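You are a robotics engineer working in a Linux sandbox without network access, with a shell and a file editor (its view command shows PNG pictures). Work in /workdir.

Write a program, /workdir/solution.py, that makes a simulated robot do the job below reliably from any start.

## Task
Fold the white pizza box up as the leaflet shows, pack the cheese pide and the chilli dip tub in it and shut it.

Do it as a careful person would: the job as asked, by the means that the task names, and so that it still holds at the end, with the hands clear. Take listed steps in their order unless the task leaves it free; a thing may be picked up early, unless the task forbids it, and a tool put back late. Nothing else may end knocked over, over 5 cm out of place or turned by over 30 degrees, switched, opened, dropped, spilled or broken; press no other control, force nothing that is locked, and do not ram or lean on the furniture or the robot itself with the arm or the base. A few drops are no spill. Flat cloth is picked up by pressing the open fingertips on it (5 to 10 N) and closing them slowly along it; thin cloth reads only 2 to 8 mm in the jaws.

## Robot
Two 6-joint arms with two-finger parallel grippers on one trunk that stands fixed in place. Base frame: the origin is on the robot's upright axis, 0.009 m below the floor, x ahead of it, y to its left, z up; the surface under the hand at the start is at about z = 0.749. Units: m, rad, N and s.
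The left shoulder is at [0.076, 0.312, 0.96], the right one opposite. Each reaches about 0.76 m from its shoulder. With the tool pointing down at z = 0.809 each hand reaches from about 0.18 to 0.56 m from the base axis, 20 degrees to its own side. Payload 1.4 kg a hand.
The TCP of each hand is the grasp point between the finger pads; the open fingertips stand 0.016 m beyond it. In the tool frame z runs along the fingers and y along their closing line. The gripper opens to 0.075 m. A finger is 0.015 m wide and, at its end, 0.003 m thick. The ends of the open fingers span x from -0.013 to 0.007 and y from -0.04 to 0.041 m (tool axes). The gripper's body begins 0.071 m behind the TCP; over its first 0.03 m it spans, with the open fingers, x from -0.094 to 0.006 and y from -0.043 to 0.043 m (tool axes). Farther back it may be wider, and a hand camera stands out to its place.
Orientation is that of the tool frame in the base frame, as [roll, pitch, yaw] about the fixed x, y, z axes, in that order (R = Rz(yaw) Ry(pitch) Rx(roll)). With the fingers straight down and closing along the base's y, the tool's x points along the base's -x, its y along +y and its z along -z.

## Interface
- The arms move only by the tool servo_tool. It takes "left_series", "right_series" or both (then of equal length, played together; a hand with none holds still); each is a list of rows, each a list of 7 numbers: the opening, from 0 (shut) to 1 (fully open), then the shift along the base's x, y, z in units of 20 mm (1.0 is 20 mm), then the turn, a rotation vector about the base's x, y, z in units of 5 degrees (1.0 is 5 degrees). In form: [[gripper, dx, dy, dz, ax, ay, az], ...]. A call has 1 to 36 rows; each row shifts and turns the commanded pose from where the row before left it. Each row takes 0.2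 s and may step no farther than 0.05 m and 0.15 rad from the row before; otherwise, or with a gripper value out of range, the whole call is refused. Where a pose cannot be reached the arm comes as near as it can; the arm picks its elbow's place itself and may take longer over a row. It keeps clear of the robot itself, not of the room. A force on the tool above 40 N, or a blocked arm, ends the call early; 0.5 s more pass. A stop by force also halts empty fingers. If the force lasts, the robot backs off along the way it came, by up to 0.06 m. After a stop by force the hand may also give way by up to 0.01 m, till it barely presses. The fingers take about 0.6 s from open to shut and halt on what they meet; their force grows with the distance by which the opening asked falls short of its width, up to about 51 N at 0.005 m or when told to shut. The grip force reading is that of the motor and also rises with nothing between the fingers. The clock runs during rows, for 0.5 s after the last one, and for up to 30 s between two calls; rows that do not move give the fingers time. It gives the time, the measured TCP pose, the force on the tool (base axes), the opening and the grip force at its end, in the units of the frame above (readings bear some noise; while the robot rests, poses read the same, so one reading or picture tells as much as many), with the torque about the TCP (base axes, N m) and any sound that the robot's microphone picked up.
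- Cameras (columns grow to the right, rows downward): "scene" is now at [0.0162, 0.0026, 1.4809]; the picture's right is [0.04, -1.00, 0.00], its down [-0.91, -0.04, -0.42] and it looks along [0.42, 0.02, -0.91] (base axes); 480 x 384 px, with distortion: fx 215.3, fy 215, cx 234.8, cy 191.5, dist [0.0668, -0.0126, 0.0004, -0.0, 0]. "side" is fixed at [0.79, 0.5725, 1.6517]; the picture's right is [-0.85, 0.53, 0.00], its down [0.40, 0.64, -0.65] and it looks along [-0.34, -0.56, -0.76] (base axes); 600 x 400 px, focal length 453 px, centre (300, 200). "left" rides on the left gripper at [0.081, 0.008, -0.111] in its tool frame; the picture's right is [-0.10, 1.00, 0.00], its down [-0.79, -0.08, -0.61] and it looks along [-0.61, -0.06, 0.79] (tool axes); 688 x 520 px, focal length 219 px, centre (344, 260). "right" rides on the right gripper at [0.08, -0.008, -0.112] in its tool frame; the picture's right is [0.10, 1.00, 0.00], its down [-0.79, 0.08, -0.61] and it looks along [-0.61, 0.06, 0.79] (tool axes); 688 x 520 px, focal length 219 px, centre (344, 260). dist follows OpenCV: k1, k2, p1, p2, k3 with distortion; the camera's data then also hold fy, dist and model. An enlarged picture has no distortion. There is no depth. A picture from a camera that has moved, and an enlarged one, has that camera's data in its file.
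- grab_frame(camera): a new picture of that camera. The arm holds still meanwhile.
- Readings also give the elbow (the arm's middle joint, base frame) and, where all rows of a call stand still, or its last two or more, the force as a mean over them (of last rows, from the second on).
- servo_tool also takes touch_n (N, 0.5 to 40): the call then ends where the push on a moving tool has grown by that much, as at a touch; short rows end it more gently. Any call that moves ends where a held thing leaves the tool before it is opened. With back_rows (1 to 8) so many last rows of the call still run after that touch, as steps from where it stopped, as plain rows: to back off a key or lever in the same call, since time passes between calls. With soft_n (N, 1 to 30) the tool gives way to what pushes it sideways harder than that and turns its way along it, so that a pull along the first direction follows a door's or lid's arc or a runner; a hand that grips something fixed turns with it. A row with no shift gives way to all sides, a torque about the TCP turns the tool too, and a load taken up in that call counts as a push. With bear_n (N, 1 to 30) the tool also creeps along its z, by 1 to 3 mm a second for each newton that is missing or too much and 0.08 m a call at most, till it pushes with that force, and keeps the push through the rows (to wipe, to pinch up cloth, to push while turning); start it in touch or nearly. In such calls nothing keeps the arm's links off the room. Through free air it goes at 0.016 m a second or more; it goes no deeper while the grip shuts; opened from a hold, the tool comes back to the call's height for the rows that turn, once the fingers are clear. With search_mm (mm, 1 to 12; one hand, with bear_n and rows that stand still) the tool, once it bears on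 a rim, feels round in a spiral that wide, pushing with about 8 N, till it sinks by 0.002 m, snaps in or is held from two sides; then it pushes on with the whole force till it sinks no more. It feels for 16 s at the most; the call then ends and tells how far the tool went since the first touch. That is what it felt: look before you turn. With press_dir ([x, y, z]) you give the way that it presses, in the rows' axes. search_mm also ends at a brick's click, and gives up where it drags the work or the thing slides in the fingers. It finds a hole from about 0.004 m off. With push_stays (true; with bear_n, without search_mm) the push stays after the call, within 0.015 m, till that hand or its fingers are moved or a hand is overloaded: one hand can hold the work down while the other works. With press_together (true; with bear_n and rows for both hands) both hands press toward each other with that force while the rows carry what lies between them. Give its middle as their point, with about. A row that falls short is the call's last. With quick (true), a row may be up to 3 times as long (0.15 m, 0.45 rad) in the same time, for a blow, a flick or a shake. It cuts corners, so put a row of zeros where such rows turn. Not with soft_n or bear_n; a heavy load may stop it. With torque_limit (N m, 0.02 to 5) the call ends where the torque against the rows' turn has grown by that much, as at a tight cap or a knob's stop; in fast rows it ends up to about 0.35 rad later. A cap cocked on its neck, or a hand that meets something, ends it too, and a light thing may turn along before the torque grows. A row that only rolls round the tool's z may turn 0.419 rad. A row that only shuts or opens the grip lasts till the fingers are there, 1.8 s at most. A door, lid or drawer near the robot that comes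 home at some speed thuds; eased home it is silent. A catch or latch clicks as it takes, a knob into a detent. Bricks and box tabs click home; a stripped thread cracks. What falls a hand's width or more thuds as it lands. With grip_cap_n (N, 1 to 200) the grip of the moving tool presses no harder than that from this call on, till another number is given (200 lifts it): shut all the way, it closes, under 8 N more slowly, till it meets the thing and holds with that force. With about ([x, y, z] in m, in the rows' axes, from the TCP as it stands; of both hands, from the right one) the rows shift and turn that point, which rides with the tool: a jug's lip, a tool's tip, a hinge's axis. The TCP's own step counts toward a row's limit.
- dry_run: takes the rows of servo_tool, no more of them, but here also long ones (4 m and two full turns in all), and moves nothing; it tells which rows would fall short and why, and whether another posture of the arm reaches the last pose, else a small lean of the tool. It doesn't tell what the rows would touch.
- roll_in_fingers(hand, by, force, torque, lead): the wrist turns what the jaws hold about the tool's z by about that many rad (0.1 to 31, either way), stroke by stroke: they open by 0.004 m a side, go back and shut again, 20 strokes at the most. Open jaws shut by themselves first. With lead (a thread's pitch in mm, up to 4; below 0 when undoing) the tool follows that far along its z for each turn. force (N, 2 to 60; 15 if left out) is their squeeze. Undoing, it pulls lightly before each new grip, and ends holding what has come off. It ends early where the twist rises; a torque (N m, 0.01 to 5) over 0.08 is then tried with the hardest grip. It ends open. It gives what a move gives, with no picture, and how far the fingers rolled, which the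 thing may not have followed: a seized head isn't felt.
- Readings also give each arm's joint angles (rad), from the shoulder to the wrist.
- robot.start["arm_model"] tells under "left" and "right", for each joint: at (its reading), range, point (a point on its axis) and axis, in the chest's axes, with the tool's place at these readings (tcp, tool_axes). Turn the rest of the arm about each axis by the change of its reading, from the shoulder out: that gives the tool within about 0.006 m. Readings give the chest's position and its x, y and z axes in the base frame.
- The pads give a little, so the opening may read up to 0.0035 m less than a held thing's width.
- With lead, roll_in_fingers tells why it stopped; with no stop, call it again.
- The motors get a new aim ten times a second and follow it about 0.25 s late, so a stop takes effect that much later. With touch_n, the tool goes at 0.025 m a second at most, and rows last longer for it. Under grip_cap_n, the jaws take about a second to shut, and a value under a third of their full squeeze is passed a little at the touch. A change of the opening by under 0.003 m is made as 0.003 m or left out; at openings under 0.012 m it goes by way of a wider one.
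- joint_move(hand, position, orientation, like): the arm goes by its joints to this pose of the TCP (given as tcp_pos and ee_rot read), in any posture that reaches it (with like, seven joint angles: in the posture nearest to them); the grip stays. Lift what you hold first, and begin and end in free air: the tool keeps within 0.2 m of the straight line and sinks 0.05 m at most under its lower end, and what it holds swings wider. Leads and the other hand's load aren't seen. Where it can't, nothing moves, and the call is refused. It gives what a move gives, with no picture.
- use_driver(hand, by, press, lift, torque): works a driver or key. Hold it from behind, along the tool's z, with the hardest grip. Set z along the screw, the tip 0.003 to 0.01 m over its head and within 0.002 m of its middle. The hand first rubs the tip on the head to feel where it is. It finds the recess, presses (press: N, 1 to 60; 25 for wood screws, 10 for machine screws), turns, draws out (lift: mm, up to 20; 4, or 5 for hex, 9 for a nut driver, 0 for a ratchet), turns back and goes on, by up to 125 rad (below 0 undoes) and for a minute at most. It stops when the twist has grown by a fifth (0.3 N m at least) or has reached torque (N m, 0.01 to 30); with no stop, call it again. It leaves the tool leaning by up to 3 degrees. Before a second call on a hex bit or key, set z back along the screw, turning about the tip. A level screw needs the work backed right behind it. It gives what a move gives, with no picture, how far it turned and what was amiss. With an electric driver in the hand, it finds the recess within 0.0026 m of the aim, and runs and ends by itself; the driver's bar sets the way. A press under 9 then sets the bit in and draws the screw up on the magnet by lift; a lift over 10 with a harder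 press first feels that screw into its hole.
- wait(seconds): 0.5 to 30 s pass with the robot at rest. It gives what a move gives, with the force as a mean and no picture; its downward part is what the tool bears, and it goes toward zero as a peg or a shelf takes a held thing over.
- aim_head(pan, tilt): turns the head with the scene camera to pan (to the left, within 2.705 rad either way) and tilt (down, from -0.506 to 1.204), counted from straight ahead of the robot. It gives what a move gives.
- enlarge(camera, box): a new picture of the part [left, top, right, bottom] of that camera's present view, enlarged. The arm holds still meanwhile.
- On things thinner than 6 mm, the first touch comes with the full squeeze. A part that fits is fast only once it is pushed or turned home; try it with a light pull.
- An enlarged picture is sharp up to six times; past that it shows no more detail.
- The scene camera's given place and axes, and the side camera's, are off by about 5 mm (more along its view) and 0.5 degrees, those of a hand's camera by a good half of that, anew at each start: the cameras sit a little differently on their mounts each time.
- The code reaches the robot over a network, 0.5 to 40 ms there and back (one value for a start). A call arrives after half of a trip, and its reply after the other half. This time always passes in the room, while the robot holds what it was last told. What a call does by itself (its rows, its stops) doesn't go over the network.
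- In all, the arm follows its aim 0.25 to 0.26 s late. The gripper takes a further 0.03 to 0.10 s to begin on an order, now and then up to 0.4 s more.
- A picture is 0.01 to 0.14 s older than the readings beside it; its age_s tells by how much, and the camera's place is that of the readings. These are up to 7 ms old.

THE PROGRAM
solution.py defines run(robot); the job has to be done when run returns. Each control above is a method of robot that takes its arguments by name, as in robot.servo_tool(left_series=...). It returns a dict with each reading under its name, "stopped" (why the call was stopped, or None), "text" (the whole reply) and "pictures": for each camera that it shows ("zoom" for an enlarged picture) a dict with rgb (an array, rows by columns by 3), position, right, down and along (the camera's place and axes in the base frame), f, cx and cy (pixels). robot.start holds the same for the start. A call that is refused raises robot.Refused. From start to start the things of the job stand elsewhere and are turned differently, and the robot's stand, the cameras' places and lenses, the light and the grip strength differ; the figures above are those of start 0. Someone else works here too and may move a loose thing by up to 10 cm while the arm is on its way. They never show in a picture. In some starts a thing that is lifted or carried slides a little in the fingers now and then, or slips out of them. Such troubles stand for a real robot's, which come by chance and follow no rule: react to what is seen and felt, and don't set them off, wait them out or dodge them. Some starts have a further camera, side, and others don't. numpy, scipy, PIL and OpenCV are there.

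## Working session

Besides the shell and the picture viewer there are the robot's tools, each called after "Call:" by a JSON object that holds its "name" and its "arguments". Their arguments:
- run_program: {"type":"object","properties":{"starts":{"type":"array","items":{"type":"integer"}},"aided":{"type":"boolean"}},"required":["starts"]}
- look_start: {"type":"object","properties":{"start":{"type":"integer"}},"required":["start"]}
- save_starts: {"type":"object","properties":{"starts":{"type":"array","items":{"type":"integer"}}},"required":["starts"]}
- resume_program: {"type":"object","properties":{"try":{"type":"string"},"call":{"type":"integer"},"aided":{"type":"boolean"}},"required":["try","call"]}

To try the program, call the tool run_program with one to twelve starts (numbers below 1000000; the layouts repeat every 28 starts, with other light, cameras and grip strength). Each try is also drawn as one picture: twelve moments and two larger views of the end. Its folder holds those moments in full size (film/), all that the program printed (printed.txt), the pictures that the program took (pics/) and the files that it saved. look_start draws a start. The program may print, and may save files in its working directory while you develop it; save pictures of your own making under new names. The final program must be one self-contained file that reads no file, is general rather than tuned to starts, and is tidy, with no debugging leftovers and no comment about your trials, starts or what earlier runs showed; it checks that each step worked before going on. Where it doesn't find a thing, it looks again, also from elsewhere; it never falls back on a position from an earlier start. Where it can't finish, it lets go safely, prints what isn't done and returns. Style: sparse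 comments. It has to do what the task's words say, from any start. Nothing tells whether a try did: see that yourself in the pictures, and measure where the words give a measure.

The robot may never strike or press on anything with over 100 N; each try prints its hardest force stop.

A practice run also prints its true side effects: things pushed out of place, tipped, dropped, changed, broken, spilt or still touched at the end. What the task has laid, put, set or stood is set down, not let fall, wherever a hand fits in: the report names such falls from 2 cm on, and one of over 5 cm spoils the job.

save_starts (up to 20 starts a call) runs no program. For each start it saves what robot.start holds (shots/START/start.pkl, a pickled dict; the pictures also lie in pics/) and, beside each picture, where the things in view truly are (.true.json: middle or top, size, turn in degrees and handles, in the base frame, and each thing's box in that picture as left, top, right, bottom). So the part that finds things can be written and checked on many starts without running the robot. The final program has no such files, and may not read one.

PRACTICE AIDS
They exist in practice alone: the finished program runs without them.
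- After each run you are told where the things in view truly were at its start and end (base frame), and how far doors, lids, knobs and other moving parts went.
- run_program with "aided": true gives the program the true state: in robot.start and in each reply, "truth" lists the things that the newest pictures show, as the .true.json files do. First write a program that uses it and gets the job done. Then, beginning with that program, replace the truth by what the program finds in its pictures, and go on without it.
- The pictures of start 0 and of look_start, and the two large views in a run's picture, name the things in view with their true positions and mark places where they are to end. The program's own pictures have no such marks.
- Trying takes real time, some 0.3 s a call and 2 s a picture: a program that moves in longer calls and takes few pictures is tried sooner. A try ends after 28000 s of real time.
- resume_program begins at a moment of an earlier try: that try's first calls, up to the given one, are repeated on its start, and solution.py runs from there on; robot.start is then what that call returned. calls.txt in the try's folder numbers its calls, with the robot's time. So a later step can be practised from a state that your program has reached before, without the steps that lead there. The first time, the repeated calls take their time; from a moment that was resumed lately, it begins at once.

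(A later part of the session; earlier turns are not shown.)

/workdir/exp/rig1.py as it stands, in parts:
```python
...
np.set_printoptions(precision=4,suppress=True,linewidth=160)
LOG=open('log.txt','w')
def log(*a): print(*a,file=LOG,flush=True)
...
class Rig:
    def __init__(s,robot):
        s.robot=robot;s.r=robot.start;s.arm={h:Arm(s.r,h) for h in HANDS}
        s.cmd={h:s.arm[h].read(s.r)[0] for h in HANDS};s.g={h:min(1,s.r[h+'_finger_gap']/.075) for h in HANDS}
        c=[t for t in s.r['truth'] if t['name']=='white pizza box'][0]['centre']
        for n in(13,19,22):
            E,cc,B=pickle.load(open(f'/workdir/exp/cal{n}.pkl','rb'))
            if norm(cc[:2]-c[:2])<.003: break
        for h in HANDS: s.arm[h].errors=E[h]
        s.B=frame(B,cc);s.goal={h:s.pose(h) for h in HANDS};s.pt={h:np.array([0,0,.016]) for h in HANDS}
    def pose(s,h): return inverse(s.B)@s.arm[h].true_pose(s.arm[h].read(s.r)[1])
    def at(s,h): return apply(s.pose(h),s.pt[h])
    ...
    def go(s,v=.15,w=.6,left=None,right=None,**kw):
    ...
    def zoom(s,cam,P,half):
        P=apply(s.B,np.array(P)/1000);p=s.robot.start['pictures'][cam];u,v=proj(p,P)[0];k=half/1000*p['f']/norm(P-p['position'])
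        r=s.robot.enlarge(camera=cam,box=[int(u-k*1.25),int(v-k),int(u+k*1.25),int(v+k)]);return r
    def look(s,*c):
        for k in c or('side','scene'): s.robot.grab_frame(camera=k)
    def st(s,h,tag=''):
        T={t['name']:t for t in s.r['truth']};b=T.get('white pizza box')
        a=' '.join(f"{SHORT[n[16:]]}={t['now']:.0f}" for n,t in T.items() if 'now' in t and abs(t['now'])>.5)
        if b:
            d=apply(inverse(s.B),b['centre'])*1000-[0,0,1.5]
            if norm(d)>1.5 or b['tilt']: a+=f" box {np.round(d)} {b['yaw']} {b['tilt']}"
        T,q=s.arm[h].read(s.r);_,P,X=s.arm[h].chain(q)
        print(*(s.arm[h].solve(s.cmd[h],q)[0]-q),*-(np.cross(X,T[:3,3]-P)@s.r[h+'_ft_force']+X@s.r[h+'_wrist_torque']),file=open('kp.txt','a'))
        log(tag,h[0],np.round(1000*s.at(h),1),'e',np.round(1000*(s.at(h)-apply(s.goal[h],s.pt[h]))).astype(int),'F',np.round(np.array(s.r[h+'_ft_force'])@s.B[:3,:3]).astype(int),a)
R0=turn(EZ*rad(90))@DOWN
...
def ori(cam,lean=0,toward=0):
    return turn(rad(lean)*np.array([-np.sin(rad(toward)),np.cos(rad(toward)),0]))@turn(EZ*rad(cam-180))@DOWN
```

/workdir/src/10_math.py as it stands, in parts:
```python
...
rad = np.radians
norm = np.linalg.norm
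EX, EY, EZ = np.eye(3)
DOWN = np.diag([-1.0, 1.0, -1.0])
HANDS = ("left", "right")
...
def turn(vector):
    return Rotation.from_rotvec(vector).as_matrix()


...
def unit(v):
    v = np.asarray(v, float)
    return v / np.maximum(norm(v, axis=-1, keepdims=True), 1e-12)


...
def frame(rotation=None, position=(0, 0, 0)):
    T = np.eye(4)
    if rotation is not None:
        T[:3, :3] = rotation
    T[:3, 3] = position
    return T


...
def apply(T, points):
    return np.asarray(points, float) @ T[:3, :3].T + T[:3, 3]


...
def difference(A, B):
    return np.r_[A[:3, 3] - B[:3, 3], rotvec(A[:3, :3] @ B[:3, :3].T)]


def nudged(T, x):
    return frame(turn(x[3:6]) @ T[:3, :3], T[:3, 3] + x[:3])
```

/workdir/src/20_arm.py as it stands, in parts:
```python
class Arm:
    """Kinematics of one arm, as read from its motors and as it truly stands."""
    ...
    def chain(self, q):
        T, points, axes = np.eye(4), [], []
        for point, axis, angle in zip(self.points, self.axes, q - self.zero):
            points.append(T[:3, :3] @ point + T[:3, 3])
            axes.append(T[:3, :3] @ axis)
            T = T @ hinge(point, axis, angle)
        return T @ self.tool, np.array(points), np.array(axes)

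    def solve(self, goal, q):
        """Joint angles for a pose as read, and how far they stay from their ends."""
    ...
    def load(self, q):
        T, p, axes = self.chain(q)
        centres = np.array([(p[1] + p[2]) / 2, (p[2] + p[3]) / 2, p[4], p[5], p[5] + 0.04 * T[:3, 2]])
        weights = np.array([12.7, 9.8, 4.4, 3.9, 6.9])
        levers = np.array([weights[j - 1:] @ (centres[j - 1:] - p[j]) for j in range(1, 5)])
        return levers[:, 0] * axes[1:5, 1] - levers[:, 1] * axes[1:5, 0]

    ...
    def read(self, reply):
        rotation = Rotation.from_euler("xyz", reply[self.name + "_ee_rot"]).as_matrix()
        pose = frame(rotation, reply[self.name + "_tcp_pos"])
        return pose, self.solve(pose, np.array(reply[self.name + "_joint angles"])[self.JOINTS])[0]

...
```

```bash
cd /workdir; tools/lg
```

```text
 r [88.2 -3.8 2.8] e [-2 -4 3] F [ 0 1 20] 
 l [ -29.4 -168.5 0.3] e [1 2 7] F [ 0 -1 2] 
 l [ -29.7 -161.7 0.2] e [ 0 -12 2] F [-1 -6 2] 
 !! ['left hand out of reach, approached as far as the arm can: row 1 (row 1: the arm would meet the other arm; short by 0.004 m and 0.0 rad)']
4 l [ -29.5 -161.8 0.4] e [ 1 -14 -6] F [ 0 -3 3] 
8 l [ -29.8 -161.9 0.7] e [ 0 -15 -11] F [-1 -2 -1] 
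 !! ['left hand out of reach, approached as far as the arm can: row 1 (row 1: the arm would meet the other arm; short by 0.006 m and 0.0 rad)']
12 l [ -29.8 -161.7 0.6] e [ 0 -16 -17] F [ 0 -1 0] 
 !! ['left hand out of reach, approached as far as the arm can: row 1 (row 1: the arm would meet the other arm; short by 0.006 m and 0.0 rad)']
16 l [ -29.8 -161.7 0.6] e [ 0 -17 -23] F [ 0 -1 0] 
 !! ['left hand out of reach, approached as far as the arm can: row 1 (row 1: the arm would meet the other arm; short by 0.005 m and 0.0 rad)']
20 l [ -29.8 -161.7 0.9] e [ 0 -19 -28] F [ 1 -1 -1] 
 !! ['left hand out of reach, approached as far as the arm can: row 1 (row 1: the arm would meet the other arm; short by 0.004 m and 0.0 rad)']
25 l [ -29.8 -161.7 0.9] e [ 0 -21 -35] F [ 1 -3 -1] 
 !! ['left hand out of reach, approached as far as the arm can: row 1 (row 1: the arm would meet the other arm; short by 0.003 m and 0.0 rad)']
30 l [ -29.8 -161.7 0.9] e [ 0 -24 -42] F [-1 -2 0] 
 !! ['left hand out of reach, approached as far as the arm can: row 1 (row 1: the arm would meet the other arm; short by 0.005 m and 0.0 rad)']
40 l [ -29.8 -161.7 0.9] e [ 0 -32 -54] F [ 0 -1 0] 
 !! ["left hand out of reach, approached as far as the arm can: row 7 (row 7: the arm would meet the robot's body; short by 0.006 m and 0.0 rad)"]
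free l [ -30.7 -164.8 -1.5] e [-1 10 -8] F [ 0 -11 38] 
 !! ['stopped in row 2 (left hand): the force on the tool passed its limit at 43 N (the readings are from after the stop); the commanded pose is now the measured one']
push l [ -38.2 -163.8 4.7] e [ -8 -39 -40] F [-1 -1 1] box [-0. 3. -0.] -96.0 0
free l [ -19.1 -163.5 5.8] e [11 12 0] F [0 1 1] box [ 1. -10. -0.] -95.0 0
 !! ['left hand out of reach, approached as far as the arm can: row 15 (row 15: the arm would meet the other arm; short by 0.006 m and 0.017 rad)']
push l [ -23.3 -122.8 42.8] e [ 7 -16 -18] F [-1 -1 0] 
 !! ["left hand out of reach, approached as far as the arm can: row 3 (row 3: the arm would meet the robot's body; short by 0.007 m and 0.0 rad)"]
free l [ -20.6 -156.6 5.6] e [ 9 18 0] F [0 3 5] 
 !! ['left hand out of reach, approached as far as the arm can: row 14 (row 14: the arm would meet the other arm; short by 0.004 m and 0.017 rad)']
push l [ -21.4 -114.7 40. ] e [ 9 -25 -28] F [-1 -1 0] box [ 3. 14. -0.] -96.0 0
 !! ["left hand out of reach, approached as far as the arm can: row 15 (row 15: the arm would meet the robot's body; short by 0.007 m and 0.017 rad)"]
 !! ["left hand out of reach, approached as far as the arm can: row 1 (row 1: the arm would meet the robot's body; short by 0.009 m and 0.035 rad)"]
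free l [ -20.4 -157.2 2.7] e [10 18 -3] F [-1 -6 15] box [ 3. 14. -0.] -96.0 0
 !! ['left hand out of reach, approached as far as the arm can: row 13 (row 13: the arm would meet the other arm; short by 0.008 m and 0.035 rad)']
push l [ -22.1 -106.6 32.8] e [ 8 -35 -37] F [ 0 0 -1] box [ 1. 20. -0.] -97.0 0
 !! ["left hand out of reach, approached as far as the arm can: row 12 (row 12: the arm would meet the robot's body; short by 0.008 m and 0.035 rad)"]
 !! ["left hand out of reach, approached as far as the arm can: row 1 (row 1: the arm would meet the robot's body; short by 0.008 m and 0.035 rad)"]
free l [ -19.9 -162.9 4.1] e [10 12 -2] F [-2 1 3] box [ 1. 20. -0.] -97.0 0
 !! ['left hand out of reach, approached as far as the arm can: row 12 (row 12: the arm would meet the other arm; short by 0.009 m and 0.035 rad)']
push l [ -21.4 -105.2 48.1] e [ 9 -52 -20] F [-2 -1 1] box [ 1. 20. -0.] -97.0 0
 !! ["left hand out of reach, approached as far as the arm can: row 10 (row 10: the arm would meet the robot's body; short by 0.008 m and 0.017 rad)"]
 !! ["left hand out of reach, approached as far as the arm can: row 1 (row 1: the arm would meet the robot's body; short by 0.008 m and 0.035 rad)"]
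free l [ -18.9 -167.3 34.4] e [11 8 28] F [0 2 1] box [ 1. 20. -0.] -97.0 0
 !! ['left hand out of reach, approached as far as the arm can: row 14 (row 14: the arm would meet the other arm; short by 0.006 m and 0.017 rad)']
push l [ -20. -107.7 82.3] e [ 10 -71 22] F [-1 -1 0] box [ 1. 20. -0.] -97.0 0
 !! ["left hand out of reach, approached as far as the arm can: row 14 (row 14: the arm would meet the robot's body; short by 0.004 m and 0.017 rad)"]
 !! ["left hand out of reach, approached as far as the arm can: row 1 (row 1: the arm would meet the robot's body; short by 0.006 m and 0.017 rad)"]
free l [ -18.8 -188.2 76.7] e [ 11 -13 71] F [-1 1 2] box [ 1. 20. -0.] -97.0 0
 !! ['left hand out of reach, approached as far as the arm can: row 16 (row 16: the arm would meet the other arm; short by 0.009 m and 0.035 rad)']
push l [ -21.5 -102.9 136.4] e [ 8 -85 91] F [-1 -1 0] box [ 1. 20. -0.] -97.0 0
 !! ["left hand out of reach, approached as far as the arm can: row 21 (row 21: the arm would meet the robot's body; short by 0.007 m and 0.017 rad)"]
free l [ -20.6 -226.3 109.3] e [ 9 -85 102] F [0 1 3] box [ 1. 20. -0.] -97.0 0
w l [ -20.6 -226.2 109.4] e [ 9 -85 102] F [-1 0 1] box [ 1. 20. -0.] -97.0 0
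w l [ -20.6 -226.2 109.4] e [ 9 -85 102] F [0 1 0] box [ 1. 20. -0.] -97.0 0
w l [ -20.6 -226.2 109.4] e [ 9 -85 102] F [0 0 1] box [ 1. 20. -0.] -97.0 0
w l [ -20.6 -226.3 109.4] e [ 9 -85 102] F [0 0 0] box [ 1. 20. -0.] -97.0 0
```

```bash
cd /workdir; cat > exp/shape0.py <<'E'
def seg(a,b,r,n,name): return [(*p,r,name) for p in np.linspace(a,b,n)]
def balls(A,q,g):
    T,P,X=A.chain(q);L=[];t=lambda *p:apply(T,p)
    for s in(1,-1):
        y=g*.0375
        for z,x0,r in((.013,-.008,.003),(0,-.014,.004),(-.015,-.022,.006),(-.03,-.03,.008),(-.045,-.04,.011),(-.06,-.08,.012)):
            L+=seg(t(.006-r,s*(y+r),z),t(x0,s*(y+r),z),r,2 if z>-.02 else 4,0)
        L+=seg(t(-.006,s*.031,-.083),t(-.082,s*.031,-.083),.012,4,1)
    L+=seg(t(-.006,0,-.083),t(-.082,0,-.083),.012,2,1)
    L+=seg(t(-.044,0,-.11),t(-.044,0,-.175),.03,4,2)
    L+=seg(t(0,0,-.127),t(.07,.008*A.side,-.124),.007,5,3)+[(*t(.09,.009*A.side,-.123),.018,3)]
    w=t(-.044,0,-.166);f=unit(P[4]-w)
    L+=seg(w+f*.04,w+f*.06,.03,2,4)+seg(P[3]+X[3]*.015,P[3]-X[3]*.015,.03,2,5)
    up=np.cross(X[2],unit(P[3]-P[2]));up*=np.sign(up[2])
    L+=seg(P[3],P[2]+up*.05,.028,10,6)+seg(P[2],P[1],.035,8,7)
    return np.array(L)
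def gap(a,b):
    d=norm(a[:,None,:3]-b[None,:,:3],axis=2)-a[:,None,3]-b[None,:,3];i,j=np.unravel_index(d.argmin(),d.shape)
    return d[i,j],int(a[i,4]),int(b[j,4])
def plate(a):
    a=a[a[:,4]<7];d=np.hypot(np.maximum(a[:,0]-.14,0),np.maximum(a[:,2]-.893,0))-a[:,3];i=d.argmin()
    return d[i],int(a[i,4]),a[i]
E
cat src/10_math.py src/20_arm.py exp/rig1.py exp/shape0.py - > solution.py <<'E'
def run(robot):
    b=Rig(robot);rng=np.random.default_rng(int(b.B[0,3]*1e4));out=[]
    for h in HANDS: b.arm[h].errors*=0
    b.B=np.eye(4);b.goal={h:b.pose(h) for h in HANDS}
    b.go(left=[((320,330,900),DOWN,0)],right=[((320,-330,900),DOWN,0)])
    A=b.arm['left']
    def row(a,c,g): d=difference(c,a);return [g,*map(float,d[:3]/.02),*map(float,d[3:]/rad(5))]
    def trial(other):
        while True:
            g=float(rng.integers(2));R=ori(rng.uniform(30,240),rng.uniform(0,45),rng.uniform(0,360))
            p=np.array([rng.uniform(.22,.45),rng.uniform(-.05,.25),rng.uniform(.76,.9)])
            q,m=A.solve(frame(R,p),A.zero)
            if m<.1: continue
            d=unit(unit(b.pose('right')[:3,3]-p)+rng.normal(size=3)*.5) if other is not None else unit([-1,0,rng.uniform(-1,.3)])
            f=(lambda q:gap(balls(A,q,g),other)[0]) if other is not None else (lambda q:plate(balls(A,q,g))[0])
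            if not .055<f(q)<.08 or (other is not None and plate(balls(A,q,g))[0]<.05): continue
            q2,m=A.solve(frame(R,p+d*.07),q)
            if m<.05 or f(q2)>.015: continue
            break
        r=robot.dry_run(left_series=[row(b.cmd['left'],frame(R,p),g)]+[[g,*map(float,d*.004/.02),0,0,0]]*20)
        out.append((other is not None,b.arm['right'].read(b.r)[1],b.g['right'],frame(R,p),d,g,r['text']))
    for i in range(60): trial(None)
    for k in range(8):
        while True:
            R=ori(-rng.uniform(50,220),rng.uniform(0,40),rng.uniform(0,360));p=np.array([rng.uniform(.33,.45),rng.uniform(-.15,-.05),rng.uniform(.83,.86)])
            q,m=b.arm['right'].solve(frame(R,p),b.arm['right'].zero)
            if m>.2 and plate(balls(b.arm['right'],q,0))[0]>.08: break
        b.go(right=[(p*1000,R,0)]);b.cmd['right']=b.arm['right'].read(b.r)[0]
        o=balls(b.arm['right'],b.arm['right'].read(b.r)[1],0)
        for i in range(15): trial(o)
    pickle.dump(out,open('dry.pkl','wb'))
E
```

```text
(no output)
```

Call:
{"name": "run_program", "arguments": {"starts": [19], "aided": true}}

```text
start 19: the program ran to its end; ended at 53 s after 189 calls; force stops 0; side effects: none; picture: runs/013_start19/film.png
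truly, at the start (base frame, m): white pizza box middle [0.42, 0.006, 0.742], turned -110.0 degrees; cheese pide middle [0.479, 0.305, 0.758], turned -33.0 degrees; white pizza box inside top [0.422, 0.005, 0.744], turned -110.0 degrees; chilli dip tub middle [0.444, -0.301, 0.757], turned -154.0 degrees; pide board middle [0.479, 0.305, 0.744], turned -121.0 degrees; white pizza box left front ear middle [0.377, 0.174, 0.742], turned to -0.0 degrees (shut 90.0, open 0.0); white pizza box right back ear middle [0.46, -0.161, 0.742], turned to 0.0 degrees (shut 90.0, open 0.0); white pizza box right side middle [0.372, -0.13, 0.742], turned to 0.0 degrees (shut 90.0, open 0.0)
truly, at the end (base frame, m): white pizza box middle [0.42, 0.006, 0.742], turned -110.0 degrees; cheese pide middle [0.479, 0.305, 0.758], turned -33.0 degrees; white pizza box inside top [0.422, 0.005, 0.744], turned -110.0 degrees; chilli dip tub middle [0.444, -0.301, 0.757], turned -154.0 degrees; white pizza box right side middle [0.372, -0.13, 0.742], turned to 0.0 degrees (shut 90.0, open 0.0); white pizza box right back ear middle [0.46, -0.161, 0.742], turned to 0.0 degrees (shut 90.0, open 0.0); white pizza box right front ear middle [0.281, -0.097, 0.742], turned to -0.0 degrees (shut 90.0, open 0.0); white pizza box back wall middle [0.509, -0.026, 0.742], turned to -0.0 degrees (shut 90.0, open 0.0); white pizza box front wall middle [0.331, 0.037, 0.742], turned to -0.0 degrees (shut 90.0, open 0.0); white pizza box wall top middle [0.307, 0.046, 0.742], turned to -0.0 degrees (shut 90.0, open 0.0); white pizza box right lid wing middle [0.551, -0.183, 0.742], turned to 0.0 degrees (shut 90.0, open 0.0); white pizza box inner wall middle [0.283, 0.055, 0.742], turned to -0.0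 degrees (shut 90.0, open 0.0); white pizza box lid middle [0.593, -0.056, 0.742], turned to -0.0 degrees (shut 90.0, open 0.0); pide board middle [0.479, 0.305, 0.744], turned -121.0 degrees; white pizza box left front ear middle [0.377, 0.174, 0.742], turned to -0.0 degrees (shut 90.0, open 0.0); white pizza box left side middle [0.469, 0.142, 0.742], turned to 0.0 degrees (shut 90.0, open 0.0)
truly, parts that move: white pizza box left front ear turns from 90 (shut) to 0 (open) degrees: -0 at the start, -0 to -0 on the way, -0 at the end; white pizza box right back ear turns from 90 (shut) to 0 (open) degrees: 0 at the start, 0 to 0 on the way, 0 at the end; white pizza box right side turns from 90 (shut) to 0 (open) degrees: 0 at the start, 0 to 0 on the way, 0 at the end; white pizza box right front ear turns from 90 (shut) to 0 (open) degrees: -0 at the start, -0 to -0 on the way, -0 at the end; white pizza box left side turns from 90 (shut) to 0 (open) degrees: 0 at the start, 0 to 0 on the way, 0 at the end; white pizza box right lid wing turns from 90 (shut) to 0 (open) degrees: 0 at the start, 0 to 0 on the way, 0 at the end; white pizza box inner wall turns from 90 (shut) to 0 (open) degrees: -0 at the start, -0 to -0 on the way, -0 at the end; white pizza box wall top turns from 90 (shut) to 0 (open) degrees: -0 at the start, -0 to -0 on the way, -0 at the end
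```

```bash
cd /workdir; cat > tools/dry.py <<'E'
import pickle,re,glob,collections
for f in('src/10_math','src/20_arm','exp/shape0'): exec(open(f+'.py').read())
st=pickle.load(open('exp/fit19.pkl','rb'))[0];A=Arm(st,'left');Rr=Arm(st,'right')
out=pickle.load(open(sorted(glob.glob('runs/*/dry.pkl'))[-1],'rb'))
for i in(0,1,70,71):print(out[i][-1][:300])
G=collections.defaultdict(list)
for oth,qr,gr,T,d,g,txt in out:
    m=re.search(r'\(row (\d+): ([^;]*);',txt)
    k=int(m[1]) if m else 21
    if k==1 or (m and 'meet' not in m[2]): continue
    q=A.solve(nudged(T,np.r_[d*.004*(k-1),0,0,0]),A.zero)[0];a=balls(A,q,0)
    if oth and (not m or 'other' in m[2]):
        x=gap(a,balls(Rr,qr,0));G[('arm',*sorted(x[1:]))].append(f"{x[0]*1000:.0f}"+('' if m else 'ok'))
    else:
        x=plate(a);G[('plate',x[1])].append(f"{x[0]*1000:.0f}@{x[2][2]*1000:.0f}"+('' if m else 'ok'))
for k in sorted(G): print(k,' '.join(G[k]))
E
python3 tools/dry.py
```

```text
left hand would fall short: row 16, 17, 18, 19, 20, 21 (row 16: the arm would meet the robot's body; short by 0.004 m and 0.0 rad; no clear posture reaches the last pose from here; it does with the tool turned by [0.0, 0.262, 0.017] rad about the base axes)
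left hand would fall short: row 15, 16, 17, 18, 19, 20, 21 (row 15: the arm would meet the robot's body; short by 0.005 m and 0.0 rad; no clear posture reaches the last pose from here; it does with the tool turned by [-0.017, 0.244, 0.105] rad about the base axes)
left hand would fall short: row 17, 18, 19, 20, 21 (row 17: the arm would meet the other arm; short by 0.006 m and 0.0 rad; no clear posture reaches the last pose from here; it does with the tool turned by [-0.227, -0.14, 0.0] rad about the base axes)
every row is in reach
('arm', 0, 0) -1ok 26ok 28ok
('arm', 0, 1) 9 16 12ok -5ok -0ok 29ok 11 7ok 3 28ok 2ok 31ok
('arm', 0, 4) 12 -1
('arm', 1, 1) 6 24 36ok -0 8 9 34ok 1ok 17 -11ok 10ok 12 6 -8ok -8ok -2ok
('arm', 1, 3) -11ok 8ok 4ok 5ok 5ok 9ok 8 7ok 3ok 9ok -18ok 9ok
('arm', 1, 4) 21 13 8 3 5 12 8 8 2 9 8 6 12 11 12 13 13 0
('arm', 1, 5) 1 5 3
('arm', 2, 4) 11 23 7 7 7 12 10 11
('arm', 3, 3) 5ok 3ok
('arm', 3, 4) -1 2 4 8 6 7 10 9 7 2ok 5 7 3 11 7
('arm', 3, 5) 7
('arm', 4, 4) 16 12 5 14 7 11 20 8 10 6 6 11 21 18 18 8 14
('arm', 4, 5) 19 18 20 17 19 16 20 8 13 13
('arm', 4, 6) 20
('plate', 0) 6@894ok 21@821 7@903 25@920ok 21@837 14@898ok 20@801 19@818 12@904 19@838 18@898ok 14@859 0@876ok 3@894ok
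('plate', 1) 15@893 17@856 7@887 17@870 -5@890 13@907ok 12@889ok 14@919ok 22@815 2@894 -11@892 27@918ok 24@918ok 20@857 19@823 -7@897
('plate', 2) 11@917 3@897
('plate', 3) 13@865 6@917 7@915ok -7@903ok 9@906 -6@905 12@844 -17@878ok 11@864 4@869 13@836 5@916ok 12@862 -5@904 5@871 12@852 -2@905ok 13@826 -7@890ok -6@890ok 2@913ok 16@849 -13@898ok 4@915ok -1@910ok 13@820 -2@903ok 8@863
```

```bash
cd /workdir; sed -i 's/a\[:,0\]-.14,0),np.maximum(a\[:,2\]-.893,0)/a[:,0]-.15,0),np.maximum(a[:,2]-.885,0)/' exp/shape0.py; cat > tools/fake.py <<'E'
import sys,os,pickle
exec(open('solution.py').read().replace("open('log.txt','w')","open('/dev/null','w')").replace("'kp.txt'","'/dev/null'"));exec(open('exp/shape0.py').read())
n=int(sys.argv[1]);st=pickle.load(open(f'exp/fit{n}.pkl','rb'))[0];st['pictures']=pickle.load(open(f'shots/{n}/start.pkl','rb'))['pictures']
Z=pickle.load(open(f'exp/cal{n}.pkl','rb'))[1][2]
class Fake:
    def __init__(s):
        s.start=st;s.A={h:Arm(st,h) for h in HANDS};s.T={h:s.A[h].read(st)[0] for h in HANDS};s.q={h:s.A[h].read(st)[1] for h in HANDS};s.g=dict(left=1,right=1);s.n=0;s.r=dict(st);s.bad=0
    def servo_tool(s,left_series=None,right_series=None,**k):
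        S={h:x for h,x in(('left',left_series),('right',right_series)) if x};s.n+=1;W=[]
        for i in range(len(list(S.values())[0])):
            m=dict(left=9,right=9)
            for h in S:
                r=np.array(S[h][i]);s.g[h]=r[0];s.T[h]=nudged(s.T[h],np.r_[r[1:4]*.02,r[4:]*rad(5)]);s.q[h],m[h]=s.A[h].solve(s.T[h],s.q[h])
            b={h:balls(s.A[h],s.q[h],s.g[h]) for h in HANDS}
            W.append((m['left'],m['right'],*gap(b['left'],b['right']),*[plate(b[h])[0] for h in HANDS],*[(b[h][:,2]-b[h][:,3])[b[h][:,4]>0].min()-Z for h in HANDS]))
        W=np.array(W);w=W.min(0)
        if min(w[:2])<.05 or w[2]<.022 or min(w[5:])<.012:
            s.bad+=1
            if s.bad<12: print(s.n,'jm',w[:2].round(2),'gap',round(w[2]*1000),W[W[:,2].argmin(),3:5],'plate',(w[5:7]*1000).round(),'table',(w[7:]*1000).round(),*[s.q[h].round(1) for h in S])
        for h in HANDS:
            s.r[h+'_tcp_pos']=s.T[h][:3,3];s.r[h+'_ee_rot']=Rotation.from_matrix(s.T[h][:3,:3]).as_euler('xyz');s.r[h+'_joint angles']=np.insert(s.q[h],2,0)
        return dict(s.r)
    def __getattr__(s,n): return lambda **k:dict(s.r)
f=Fake();run(f);print('calls',f.n,'bad',f.bad)
E
cat src/10_math.py src/20_arm.py exp/rig1.py - > solution.py <<'E'
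def run(robot):
    b=Rig(robot)
    b.pt['left']=np.array([0,.003,.016])
    R=ori(180,15,180);X=-67
    b.go(right=[((100,-20,40),ori(-90,20,0),0)],left=[((X,-174,30),R,0)])
    b.go(right=[((100,-20,1),),((100,-20,0),None,None,(0,0,-22))],left=[((X,-173,-7),)],v=.05);b.look();b.st('right');b.st('left')
    R=ori(180,0,180)
    b.go(left=[((X,-171,-3),R),((X,-168,-1),None,None,(0,4,-1.5))],v=.02);b.st('left')
    for a in(2,4,8,12,16,20,25,30,40,50):
        b.go(left=[((X,-71.5-96*np.cos(rad(a)),96*np.sin(rad(a))),R,None,(0,4*np.cos(rad(a))+np.sin(rad(a)),1-4*np.sin(rad(a))))],v=.03);b.st('left',a)
    b.zoom('side',(0,-120,20),120)
    for a in(60,75,90,105,120,140):
        b.go(left=[((X,-165,20),ori(180,5,-90)),((X,-165,6),)],v=.05);b.st('left','free')
        b.go(left=[((X,-71.5-70*np.cos(rad(k)),70*np.sin(rad(k))),ori(180,15,-135)) for k in np.linspace(6,a,8)],v=.05);b.st('left','push')
        b.go(left=[((X,-71.5-70*np.cos(rad(k)),70*np.sin(rad(k))),ori(180,15,-135)) for k in np.linspace(a,6,8)],v=.05)
    b.st('left','free')
    for i in range(1,5):
        b.r=robot.wait(seconds=2**i);b.st('left','w')
    b.zoom('side',(0,-120,20),120)
E
python3 tools/fake.py 22
```

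```text
calls 31 bad 0
```

Call:
{"name": "run_program", "arguments": {"starts": [22], "aided": true}}

```text
start 22: the program ran to its end; ended at 108 s after 39 calls; force stops 0; side effects: st box is still touched; picture: runs/014_start22/film.png
truly, at the start (base frame, m): white pizza box middle [0.436, -0.026, 0.741], turned -110.0 degrees; cheese pide middle [0.458, 0.376, 0.757], turned -125.0 degrees; white pizza box inside top [0.438, -0.027, 0.743], turned -110.0 degrees; chilli dip tub middle [0.398, -0.252, 0.756], turned -40.0 degrees; white pizza box left front ear middle [0.393, 0.142, 0.741], turned to -0.0 degrees (shut 90.0, open 0.0); white pizza box left side middle [0.484, 0.11, 0.741], turned to 0.0 degrees (shut 90.0, open 0.0); white pizza box wall top middle [0.323, 0.014, 0.741], turned to -0.0 degrees (shut 90.0, open 0.0); white pizza box inner wall middle [0.299, 0.022, 0.741], turned to -0.0 degrees (shut 90.0, open 0.0); white pizza box front wall middle [0.347, 0.005, 0.741], turned to -0.0 degrees (shut 90.0, open 0.0); white pizza box left back ear middle [0.573, 0.078, 0.741], turned to 0.0 degrees (shut 90.0, open 0.0); pide board middle [0.458, 0.376, 0.743], turned 147.0 degrees; white pizza box back wall middle [0.525, -0.058, 0.741], turned to -0.0 degrees (shut 90.0, open 0.0); white pizza box right front ear middle [0.297, -0.13, 0.741], turned to -0.0 degrees (shut 90.0, open 0.0); white pizza box left lid wing middle [0.656, 0.038, 0.741], turned to 0.0 degrees (shut 90.0, open 0.0); white pizza box right side middle [0.388, -0.162, 0.741], turned to 0.0 degrees (shut 90.0, open 0.0); white pizza box lid middle [0.609, -0.088, 0.741], turned to -0.0 degrees (shut 90.0, open 0.0)
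truly, at the end (base frame, m): white pizza box middle [0.436, -0.026, 0.741], turned -110.0 degrees; cheese pide middle [0.458, 0.376, 0.757], turned -125.0 degrees; white pizza box inside top [0.438, -0.027, 0.743], turned -110.0 degrees; chilli dip tub middle [0.398, -0.252, 0.756], turned -40.0 degrees; white pizza box right side middle [0.388, -0.162, 0.741], turned to 0.0 degrees (shut 90.0, open 0.0); white pizza box inner wall middle [0.299, 0.022, 0.741], turned to 0.2 degrees (shut 90.0, open 0.0); white pizza box wall top middle [0.323, 0.014, 0.741], turned to 0.0 degrees (shut 90.0, open 0.0); white pizza box right front ear middle [0.297, -0.13, 0.741], turned to 0.0 degrees (shut 90.0, open 0.0); white pizza box front wall middle [0.347, 0.005, 0.741], turned to -0.0 degrees (shut 90.0, open 0.0); white pizza box left front ear middle [0.394, 0.142, 0.741], turned to -0.0 degrees (shut 90.0, open 0.0); white pizza box right back ear middle [0.476, -0.193, 0.741], turned to 0.0 degrees (shut 90.0, open 0.0); white pizza box back wall middle [0.525, -0.058, 0.741], turned to 0.0 degrees (shut 90.0, open 0.0); white pizza box left side middle [0.485, 0.109, 0.741], turned to -0.0 degrees (shut 90.0, open 0.0); white pizza box right lid wing middle [0.567, -0.215, 0.741], turned to 0.0 degrees (shut 90.0, open 0.0); white pizza box lid middle [0.609, -0.088, 0.741], turned to -0.0 degrees (shut 90.0, open 0.0); white pizza box left back ear middle [0.573, 0.078, 0.741], turned to 0.0 degrees (shut 90.0, open 0.0)
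truly, parts that move: white pizza box left front ear turns from 90 (shut) to 0 (open) degrees: -0 at the start, -0 to -0 on the way, -0 at the end; white pizza box left side turns from 90 (shut) to 0 (open) degrees: 0 at the start, 0 to 0 on the way, -0 at the end; white pizza box wall top turns from 90 (shut) to 0 (open) degrees: -0 at the start, -0 to 2 on the way, 0 at the end; white pizza box inner wall turns from 90 (shut) to 0 (open) degrees: -0 at the start, -0 to 1.6 on the way, 0.2 at the end; white pizza box front wall turns from 90 (shut) to 0 (open) degrees: -0 at the start, -0 to 4.3 on the way, -0 at the end; white pizza box left back ear turns from 90 (shut) to 0 (open) degrees: 0 at the start, 0 to 0 on the way, 0 at the end; white pizza box back wall turns from 90 (shut) to 0 (open) degrees: -0 at the start, -0 to -0 on the way, 0 at the end; white pizza box right front ear turns from 90 (shut) to 0 (open) degrees: -0 at the start, -0 to -0 on the way, 0 at the end
```

```bash
cd /workdir; tools/lg | awk '!/!!/ || n++<4'
```

```text
 r [103.1 -21.9 -0.2] e [ 3 -2 0] F [-1 2 19] 
 l [ -68.6 -171.3 0.7] e [-2 2 8] F [-1 -1 4] 
 l [ -67.9 -164. 0.1] e [-1 4 1] F [ 1 -2 2] 
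2 l [ -67.9 -163.4 3.7] e [-1 4 0] F [ 1 1 -3] FW=2
4 l [ -68. -163.3 5.9] e [-1 4 -1] F [-1 -2 -2] IW=1 WT=1 FW=2
8 l [ -67.9 -162.8 11.6] e [-1 4 -2] F [ 0 -2 -2] IW=2 WT=2 FW=4
12 l [ -59.9 -139.6 26.3] e [ 7 26 6] F [ 1 -1 -1] IW=1 WT=1
16 l [ -59.2 -133.8 31.6] e [ 8 30 5] F [ 1 1 -2] IW=1 WT=1
20 l [ -58.3 -132.2 37.4] e [ 9 30 5] F [ 1 2 -2] IW=1 WT=1
25 l [ -59. -129.8 42.8] e [ 8 29 2] F [ 0 0 -1] IW=1 WT=1
30 l [ -59.4 -127.8 50.9] e [ 8 27 3] F [-2 -1 -1] IW=1 WT=1
40 l [ -61.7 -119. 63.2] e [ 5 26 1] F [-1 -3 0] WT=1 IW=1
50 l [ -62.3 -110.8 75.8] e [ 5 22 2] F [ 0 -3 -1] WT=1 IW=1
free l [ -66.4 -164.2 9.5] e [1 1 4] F [-1 0 0] IW=1 WT=1
push l [ -68.5 -106.7 63. ] e [-2 0 2] F [ 0 -1 0] WT=1 IW=1
free l [ -66.1 -164.8 8.1] e [1 0 2] F [-1 0 1] IW=1 WT=1
push l [-65.4 -91. 69.5] e [ 2 -1 2] F [-1 -5 0] WT=1 IW=1
free l [ -66.9 -163.3 8.4] e [0 2 2] F [0 0 1] IW=1 WT=1
push l [-66.4 -71.3 72.3] e [1 0 2] F [-1 -4 0] WT=1 IW=1
free l [ -66.4 -164.5 8.5] e [1 0 2] F [0 1 0] IW=1 WT=1
push l [-67. -54.5 68.4] e [ 0 -1 1] F [ 0 -2 1] 
free l [ -66.5 -163.8 8.1] e [0 1 2] F [0 1 1] 
push l [-67.5 -36.1 63.4] e [-1 0 3] F [ 0 -3 0] 
free l [ -66.1 -164.1 7.9] e [1 1 2] F [-1 -1 1] 
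push l [-65.9 -17. 46.8] e [1 1 2] F [-2 -5 0] 
free l [ -66.3 -137.7 9.4] e [1 3 2] F [ 1 -1 2] 
w l [ -65.8 -137.9 9.6] e [1 3 2] F [1 0 0] 
w l [ -65.8 -137.9 9.6] e [1 3 2] F [0 1 1] 
w l [ -65.8 -137.9 9.6] e [1 3 2] F [0 0 1] 
w l [ -65.8 -137.9 9.6] e [1 3 2] F [-1 0 1] 
```

```bash
cd /workdir; cat src/10_math.py src/20_arm.py exp/rig1.py - > solution.py <<'E'
def settle(b,h,P):
    P=np.array(P,float);c=P.copy()
    for i in range(4):
        e=P-b.at(h)*1000
        if norm(e[:2])<.7 and abs(e[2])<2: break
        c+=e*.8;b.go(**{h:[(c,)]})
    return c-P
def run(robot):
    b=Rig(robot)
    b.pt['left']=np.array([.006,.0375,.016])
    def O(tilt,roll,yaw): return turn(EZ*rad(yaw))@turn(-EY*rad(tilt))@turn(EX*rad(roll))@R0
    b.go(right=[((140,0,40),ori(-90,10,0),0)],left=[((-171,-10,30),O(7,0,8),1)])
    b.go(right=[((140,0,1),),((140,0,0),None,None,(0,0,-18))],left=[((-170,-10,-7),)],v=.05);b.look();b.st('right');b.st('left')
    b.go(left=[((-168,-10,-3),),((-164,-10,-1),None,None,(3.5,0,-1.5))],v=.02);b.st('left')
    for z in(5,10,16):
        b.go(left=[((-164,-10,z),None,None,(3.5,0,0))],v=.03);b.st('left',z)
    b.look('left')
    for o in((7,-15,8),(7,-30,8),(15,-30,-8),(35,-25,-8),(50,-15,-8)):
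        b.go(left=[((-164,-10,16),O(*o),None,(3.5,0,0))],v=.03,w=.3);b.st('left',o)
    b.look('left','scene')
    b.go(left=[((-152,-10,6),O(50,0,0),None,(1,0,0))],v=.03,w=.3);b.st('left','in')
    b.go(right=[((140,0,40),),((30,0,40),ori(-90,15,0)),((30,0,0),),((30,0,0),None,None,(0,0,-22))],v=.07);b.st('left','held');b.look('left','scene')
    for a in(20,40,60,75,90,105,120,140):
        arc=[((-121.5-27*np.cos(rad(k-20)),-10,max(4,27*np.sin(rad(k-20)))),O(50-k/4,0,0)) for k in np.linspace(20,a,5)]
        b.go(left=arc,v=.04);b.st('left','push')
        b.go(left=arc[::-1]+[((-160,-10,3),)],v=.05);b.st('left','free')
    for i in range(1,5):
        b.r=robot.wait(seconds=2**i);b.st('left','w')
    b.go(left=[((-200,-10,60),),((-200,-10,120),R0)],right=[((30,0,40),)])
    b.pt['right']=np.array([-.001,.0225+.0015,.016]);P=np.array([122,-127,10])
    b.go(right=[((122,-127,30),ori(-100),.6),(P,)]);o=settle(b,'right',P);b.look('right','scene');b.st('right')
    b.go(right=[(P+o-[0,0,16],)],v=.03);b.st('right')
    b.go(right=[(P+o-[0,0,11],),(P+o-[0,0,11],None,0)]+[(P+o-[0,0,11],)]*6,grip_cap_n=15);b.st('right',b.r['right_finger_gap']);b.look('right','scene')
    for a in(10,20,40,60,80):
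        b.go(right=[((122,-68-7-52*np.cos(rad(a)),52*np.sin(rad(a))),)],v=.03);b.st('right',b.r['right_finger_gap'])
    b.look('right','scene')
    b.go(right=[(b.at('right')*1000,None,1)]*4+[(b.at('right')*1000+[0,0,50],)]);b.st('right')
E
python3 tools/fake.py 22
```

```text
7 jm [-0.05  9.  ] gap 183 [0. 4.] plate [200. 102.] table [77. 52.] [0.4 1.5 0.3 1.6 1.3 0.2]
8 jm [-0.24  9.  ] gap 190 [0. 4.] plate [188. 102.] table [49. 52.] [0.4 1.5 0.3 1.8 1.3 0.1]
9 jm [-0.32  9.  ] gap 180 [0. 1.] plate [184. 102.] table [48. 52.] [ 0.4  1.5  0.3  1.8  1.3 -0.2]
10 jm [-0.34  9.  ] gap 183 [0. 1.] plate [196. 102.] table [50. 52.] [ 0.3  1.5  0.3  1.9  1.  -0.4]
11 jm [-0.36  9.  ] gap 198 [0. 4.] plate [201. 102.] table [56. 52.] [ 0.2  1.6  0.3  1.9  0.8 -0.6]
12 jm [-0.31  9.  ] gap 222 [0. 1.] plate [206. 102.] table [63. 52.] [ 0.2  1.3  0.7  1.3  0.7 -0.3]
30 jm [-0.05  0.96] gap 104 [0. 4.] plate [233. 126.] table [87. 43.] [0.4 1.  0.7 1.4 1.5 0. ] [0.5 0.7 1.6 0.6 1.4 0.8]
31 jm [9.   0.76] gap 115 [0. 4.] plate [258.   5.] table [185.  97.] [0.6 0.4 2.3 0.4 1.6 1.1]
32 jm [9.   0.75] gap 180 [0. 4.] plate [258.   5.] table [185.  81.] [0.6 0.5 2.3 0.4 1.6 1.1]
33 jm [9.   0.75] gap 181 [0. 4.] plate [258.   5.] table [185.  86.] [0.6 0.4 2.3 0.4 1.6 1.1]
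34 jm [9.   0.76] gap 180 [0. 4.] plate [258.   5.] table [185.  91.] [0.6 0.4 2.3 0.4 1.6 1.1]
calls 39 bad 12
```

```bash
cd /workdir; sed -i 's/np.array(\[.006,.0375,.016\])/np.array([-.007,.0375,.016])/; s/return turn(EZ\*rad(yaw))@turn(-EY\*rad(tilt))@turn(EX\*rad(roll))@R0/return turn(-EZ*rad(yaw))@turn(-EY*rad(tilt))@turn(-EX*rad(roll))@R0/; s/ori(-100),.6/ori(-100,6,80),.6/; s/((-200,-10,120),R0)/((-200,-50,120),R0)/' solution.py; python3 tools/fake.py 22
```

```text
calls 39 bad 0
```

Call:
{"name": "run_program", "arguments": {"starts": [22], "aided": true}}

```text
start 22: the program ran to its end; ended at 113 s after 59 calls; force stops 0; side effects: none; picture: runs/015_start22/film.png
truly, at the start (base frame, m): white pizza box middle [0.436, -0.026, 0.741], turned -110.0 degrees; cheese pide middle [0.458, 0.376, 0.757], turned -125.0 degrees; white pizza box inside top [0.438, -0.027, 0.743], turned -110.0 degrees; chilli dip tub middle [0.398, -0.252, 0.756], turned -40.0 degrees; white pizza box left front ear middle [0.393, 0.142, 0.741], turned to -0.0 degrees (shut 90.0, open 0.0); white pizza box left side middle [0.484, 0.11, 0.741], turned to 0.0 degrees (shut 90.0, open 0.0); white pizza box wall top middle [0.323, 0.014, 0.741], turned to -0.0 degrees (shut 90.0, open 0.0); white pizza box inner wall middle [0.299, 0.022, 0.741], turned to -0.0 degrees (shut 90.0, open 0.0); white pizza box front wall middle [0.347, 0.005, 0.741], turned to -0.0 degrees (shut 90.0, open 0.0); white pizza box left back ear middle [0.573, 0.078, 0.741], turned to 0.0 degrees (shut 90.0, open 0.0); pide board middle [0.458, 0.376, 0.743], turned 147.0 degrees; white pizza box back wall middle [0.525, -0.058, 0.741], turned to -0.0 degrees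 (shut 90.0, open 0.0); white pizza box right front ear middle [0.297, -0.13, 0.741], turned to -0.0 degrees (shut 90.0, open 0.0); white pizza box left lid wing middle [0.656, 0.038, 0.741], turned to 0.0 degrees (shut 90.0, open 0.0); white pizza box right side middle [0.388, -0.162, 0.741], turned to 0.0 degrees (shut 90.0, open 0.0); white pizza box lid middle [0.609, -0.088, 0.741], turned to -0.0 degrees (shut 90.0, open 0.0)
truly, at the end (base frame, m): white pizza box middle [0.431, -0.035, 0.741], turned -108.0 degrees; cheese pide middle [0.458, 0.376, 0.757], turned -125.0 degrees; white pizza box inside top [0.432, -0.036, 0.743], turned -108.0 degrees; chilli dip tub middle [0.398, -0.252, 0.756], turned -40.0 degrees; white pizza box right front ear middle [0.294, -0.141, 0.742], turned to 0.9 degrees (shut 90.0, open 0.0); white pizza box left front ear middle [0.384, 0.131, 0.748], turned to -0.1 degrees (shut 90.0, open 0.0); white pizza box left side middle [0.476, 0.101, 0.748], turned to 17.7 degrees (shut 90.0, open 0.0); white pizza box right side middle [0.385, -0.172, 0.741], turned to 0.1 degrees (shut 90.0, open 0.0); white pizza box front wall middle [0.341, -0.006, 0.741], turned to -0.0 degrees (shut 90.0, open 0.0); white pizza box wall top middle [0.317, 0.003, 0.741], turned to 0.0 degrees (shut 90.0, open 0.0); white pizza box inner wall middle [0.293, 0.011, 0.741], turned to -0.0 degrees (shut 90.0, open 0.0); white pizza box left back ear middle [0.564, 0.071, 0.748], turned to -0.0 degrees (shut 90.0, open 0.0); white pizza box right back ear middle [0.474, -0.201, 0.742], turned to 1.3 degrees (shut 90.0, open 0.0); white pizza box back wall middle [0.52, -0.065, 0.741], turned to -0.0 degrees (shut 90.0, open 0.0); pide board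 middle [0.458, 0.376, 0.743], turned 147.0 degrees; white pizza box left lid wing middle [0.649, 0.034, 0.741], turned to 0.0 degrees (shut 90.0, open 0.0)
truly, parts that move: white pizza box left front ear turns from 90 (shut) to 0 (open) degrees: -0 at the start, -0.1 to -0 on the way, -0.1 at the end; white pizza box left side turns from 90 (shut) to 0 (open) degrees: 0 at the start, 0 to 38.8 on the way, 17.7 at the end; white pizza box wall top turns from 90 (shut) to 0 (open) degrees: -0 at the start, -0 to 0.1 on the way, 0 at the end; white pizza box inner wall turns from 90 (shut) to 0 (open) degrees: -0 at the start, -0 to -0 on the way, -0 at the end; white pizza box front wall turns from 90 (shut) to 0 (open) degrees: -0 at the start, -0 to 0.7 on the way, -0 at the end; white pizza box left back ear turns from 90 (shut) to 0 (open) degrees: 0 at the start, 0 to 0 on the way, -0 at the end; white pizza box back wall turns from 90 (shut) to 0 (open) degrees: -0 at the start, -0 to 1.5 on the way, -0 at the end; white pizza box right front ear turns from 90 (shut) to 0 (open) degrees: -0 at the start, -0 to 3.3 on the way, 0.9 at the end
```

```bash
cd /workdir; tools/lg | awk '!/!!/ || n++<4'
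```

```text
 r [141.7 -0.1 0.8] e [2 0 1] F [ 0 2 18] 
 l [-172.3 -7.7 -1.2] e [-2 2 6] F [-1 -1 2] 
 l [-163.4 -8. -0.8] e [1 2 0] F [-3 2 2] 
5 l [-163.7 -8.7 0.8] e [ 0 1 -4] F [-3 0 -1] 
10 l [-163.7 -9.2 3.2] e [ 0 1 -7] F [-3 -4 -1] RS=1 box [-0. -0. 2.] -110.0 1
16 l [-163.4 -8.8 10.3] e [ 1 1 -6] F [-2 0 -1] RS=2 RW=1 box [-0. -0. 5.] -110.0 2
(7, -15, 8) l [-163.3 -8.2 12.3] e [ 1 2 -4] F [-2 6 -1] RS=2 RW=1 box [-0. -0. 5.] -110.0 2
(7, -30, 8) l [-163.2 -8.7 13. ] e [ 1 1 -3] F [-3 1 -1] RS=2 BW=1 RW=1 box [-0. -0. 6.] -110.0 3
(15, -30, -8) l [-165. -9.4 13.4] e [-1 1 -3] F [-3 2 0] RS=3 BW=1 RW=1 box [-0. -0. 6.] -109.0 3
(35, -25, -8) l [-164.5 -10. 14.7] e [ 0 0 -1] F [-3 -1 0] RS=3 BW=1 RW=1 box [-0. -0. 7.] -109.0 3
(50, -15, -8) l [-152.4 -12.8 19.3] e [12 -3 3] F [-2 2 -2] RS=6 LS=1 FW=1 BW=2 RW=1 box [ 1. 0. 13.] -109.0 6
in l [-149.6 -11.2 7.4] e [ 2 -1 1] F [ 1 -6 0] RS=4 LS=1 FW=1 BW=1 RW=1 box [1. 0. 9.] -109.0 4
held l [-152.3 -10.8 5.3] e [ 0 -1 -1] F [ 0 -3 -2] LS=18 FW=1 RS=1
push l [-154.4 -10.2 1.2] e [-6 0 -3] F [-2 3 -1] LS=14 FW=1 RS=1
free l [-160.8 -10.5 0.9] e [-1 -1 -2] F [ 2 -8 0] LS=10 FW=1 RS=1
push l [-158. -10.3 2.2] e [-11 0 -7] F [-1 -2 -2] LS=10 FW=1 RS=1
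free l [-163.7 -10.8 1.7] e [-4 -1 -1] F [-3 2 -1] LS=7 FW=1 RS=1
push l [-159.9 -10.4 6.4] e [-18 0 -11] F [-4 7 -2] LS=12 FW=1 RS=1
free l [-164. -10.3 1.6] e [-4 0 -1] F [-1 4 0] LS=6 FW=1 RS=1
push l [-159.2 -10.4 9.2] e [-22 0 -13] F [-4 3 -2] LS=16 FW=1 RS=1
free l [-164.4 -11.3 1.8] e [-4 -1 -1] F [ 1 -4 0] LS=6 FW=1 RS=1
push l [-158.6 -10.2 10. ] e [-28 0 -15] F [-5 0 -3] LS=17 FW=1 RS=1
free l [-164. -10.2 2.8] e [-4 0 0] F [-3 6 -2] LS=7 FW=1 RS=1
push l [-157.5 -9.6 12.4] e [-34 0 -15] F [-6 5 -4] LS=20 FW=1 RS=1
free l [-163.1 -9.3 2.1] e [-3 1 -1] F [-1 5 0] LS=8 FW=1 RS=1 box [ 2. -1. -0.] -109.0 0
push l [-155.7 -9.6 13.8] e [-39 0 -13] F [-7 -2 -2] LS=26 FW=1 RS=1 box [ 2. -1. -0.] -109.0 0
free l [-161.9 -10.4 3. ] e [-2 0 0] F [ 2 -4 1] LS=11 FW=1 RS=1 box [ 2. -1. -0.] -109.0 0
push l [-149.9 -10. 19.4] e [-42 0 -4] F [-8 -4 -1] LS=39 FW=1 RS=1 box [ 2. -1. -0.] -109.0 0
free l [-160. -11.6 4.7] e [ 0 -2 2] F [ 3 -6 1] LS=18 FW=1 RS=1 RW=1 box [ 2. -1. -0.] -109.0 0
w l [-159.9 -11.1 4.6] e [ 0 -1 2] F [ 1 -3 0] LS=18 FW=1 RS=1 box [ 2. -1. -0.] -109.0 0
w l [-159.9 -11.1 4.6] e [ 0 -1 2] F [ 1 -2 0] LS=18 FW=1 RS=1 box [ 2. -1. -0.] -109.0 0
w l [-159.9 -11.1 4.6] e [ 0 -1 2] F [ 0 -1 1] LS=18 FW=1 RS=1 box [ 2. -1. -0.] -109.0 0
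w l [-160. -11.2 4.6] e [ 0 -1 2] F [ 1 -3 0] LS=18 FW=1 RS=1 box [ 2. -1. -0.] -109.0 0
 r [ 121.7 -127.4 9.8] e [0 0 2] F [1 0 1] RS=1 LS=18 FW=1 box [ 5. -4. -0.] -109.0 0
 r [ 119.9 -127.5 3.1] e [-1 0 12] F [ 3 1 10] RS=1 LS=18 box [ 5. -4. -0.] -109.0 0
0.0294 r [ 117.4 -127.8 1.8] e [-4 0 5] F [ 0 -1 3] LS=18 box [ 4. -3. -0.] -110.0 0
0.0294 r [ 120.9 -129.5 6.5] e [-1 -3 -3] F [ 0 1 -1] RF=3 LS=18 box [ 6. -5. 1.] -109.0 0
0.0291 r [ 122.6 -127.6 15.2] e [ 1 -4 -3] F [-2 1 -3] RF=3 LS=18 box [ 7. -4. 6.] -109.0 1
 !! ['stopped in row 4 (right hand): the held thing left the tool; the commanded pose is now the measured one']
0.0114 r [ 121.3 -118.4 28.5] e [-1 -4 -5] F [-1 2 0] RF=1 LS=18 RB=1 box [10. -2. -0.] -108.0 0
0.0 r [ 122.6 -102. 44.4] e [ 1 -1 -1] F [0 0 0] RF=1 LS=18 RB=1 box [10. -2. -0.] -108.0 0
0.0 r [121.8 -84. 51.3] e [0 0 0] F [ 0 -1 0] RF=1 LS=18 RB=1 box [10. -2. -0.] -108.0 0
 r [124.6 -85. 97.9] e [ 3 -1 -3] F [ 0 1 -2] RF=1 LS=18 RB=1 box [10. -2. -0.] -108.0 0
```

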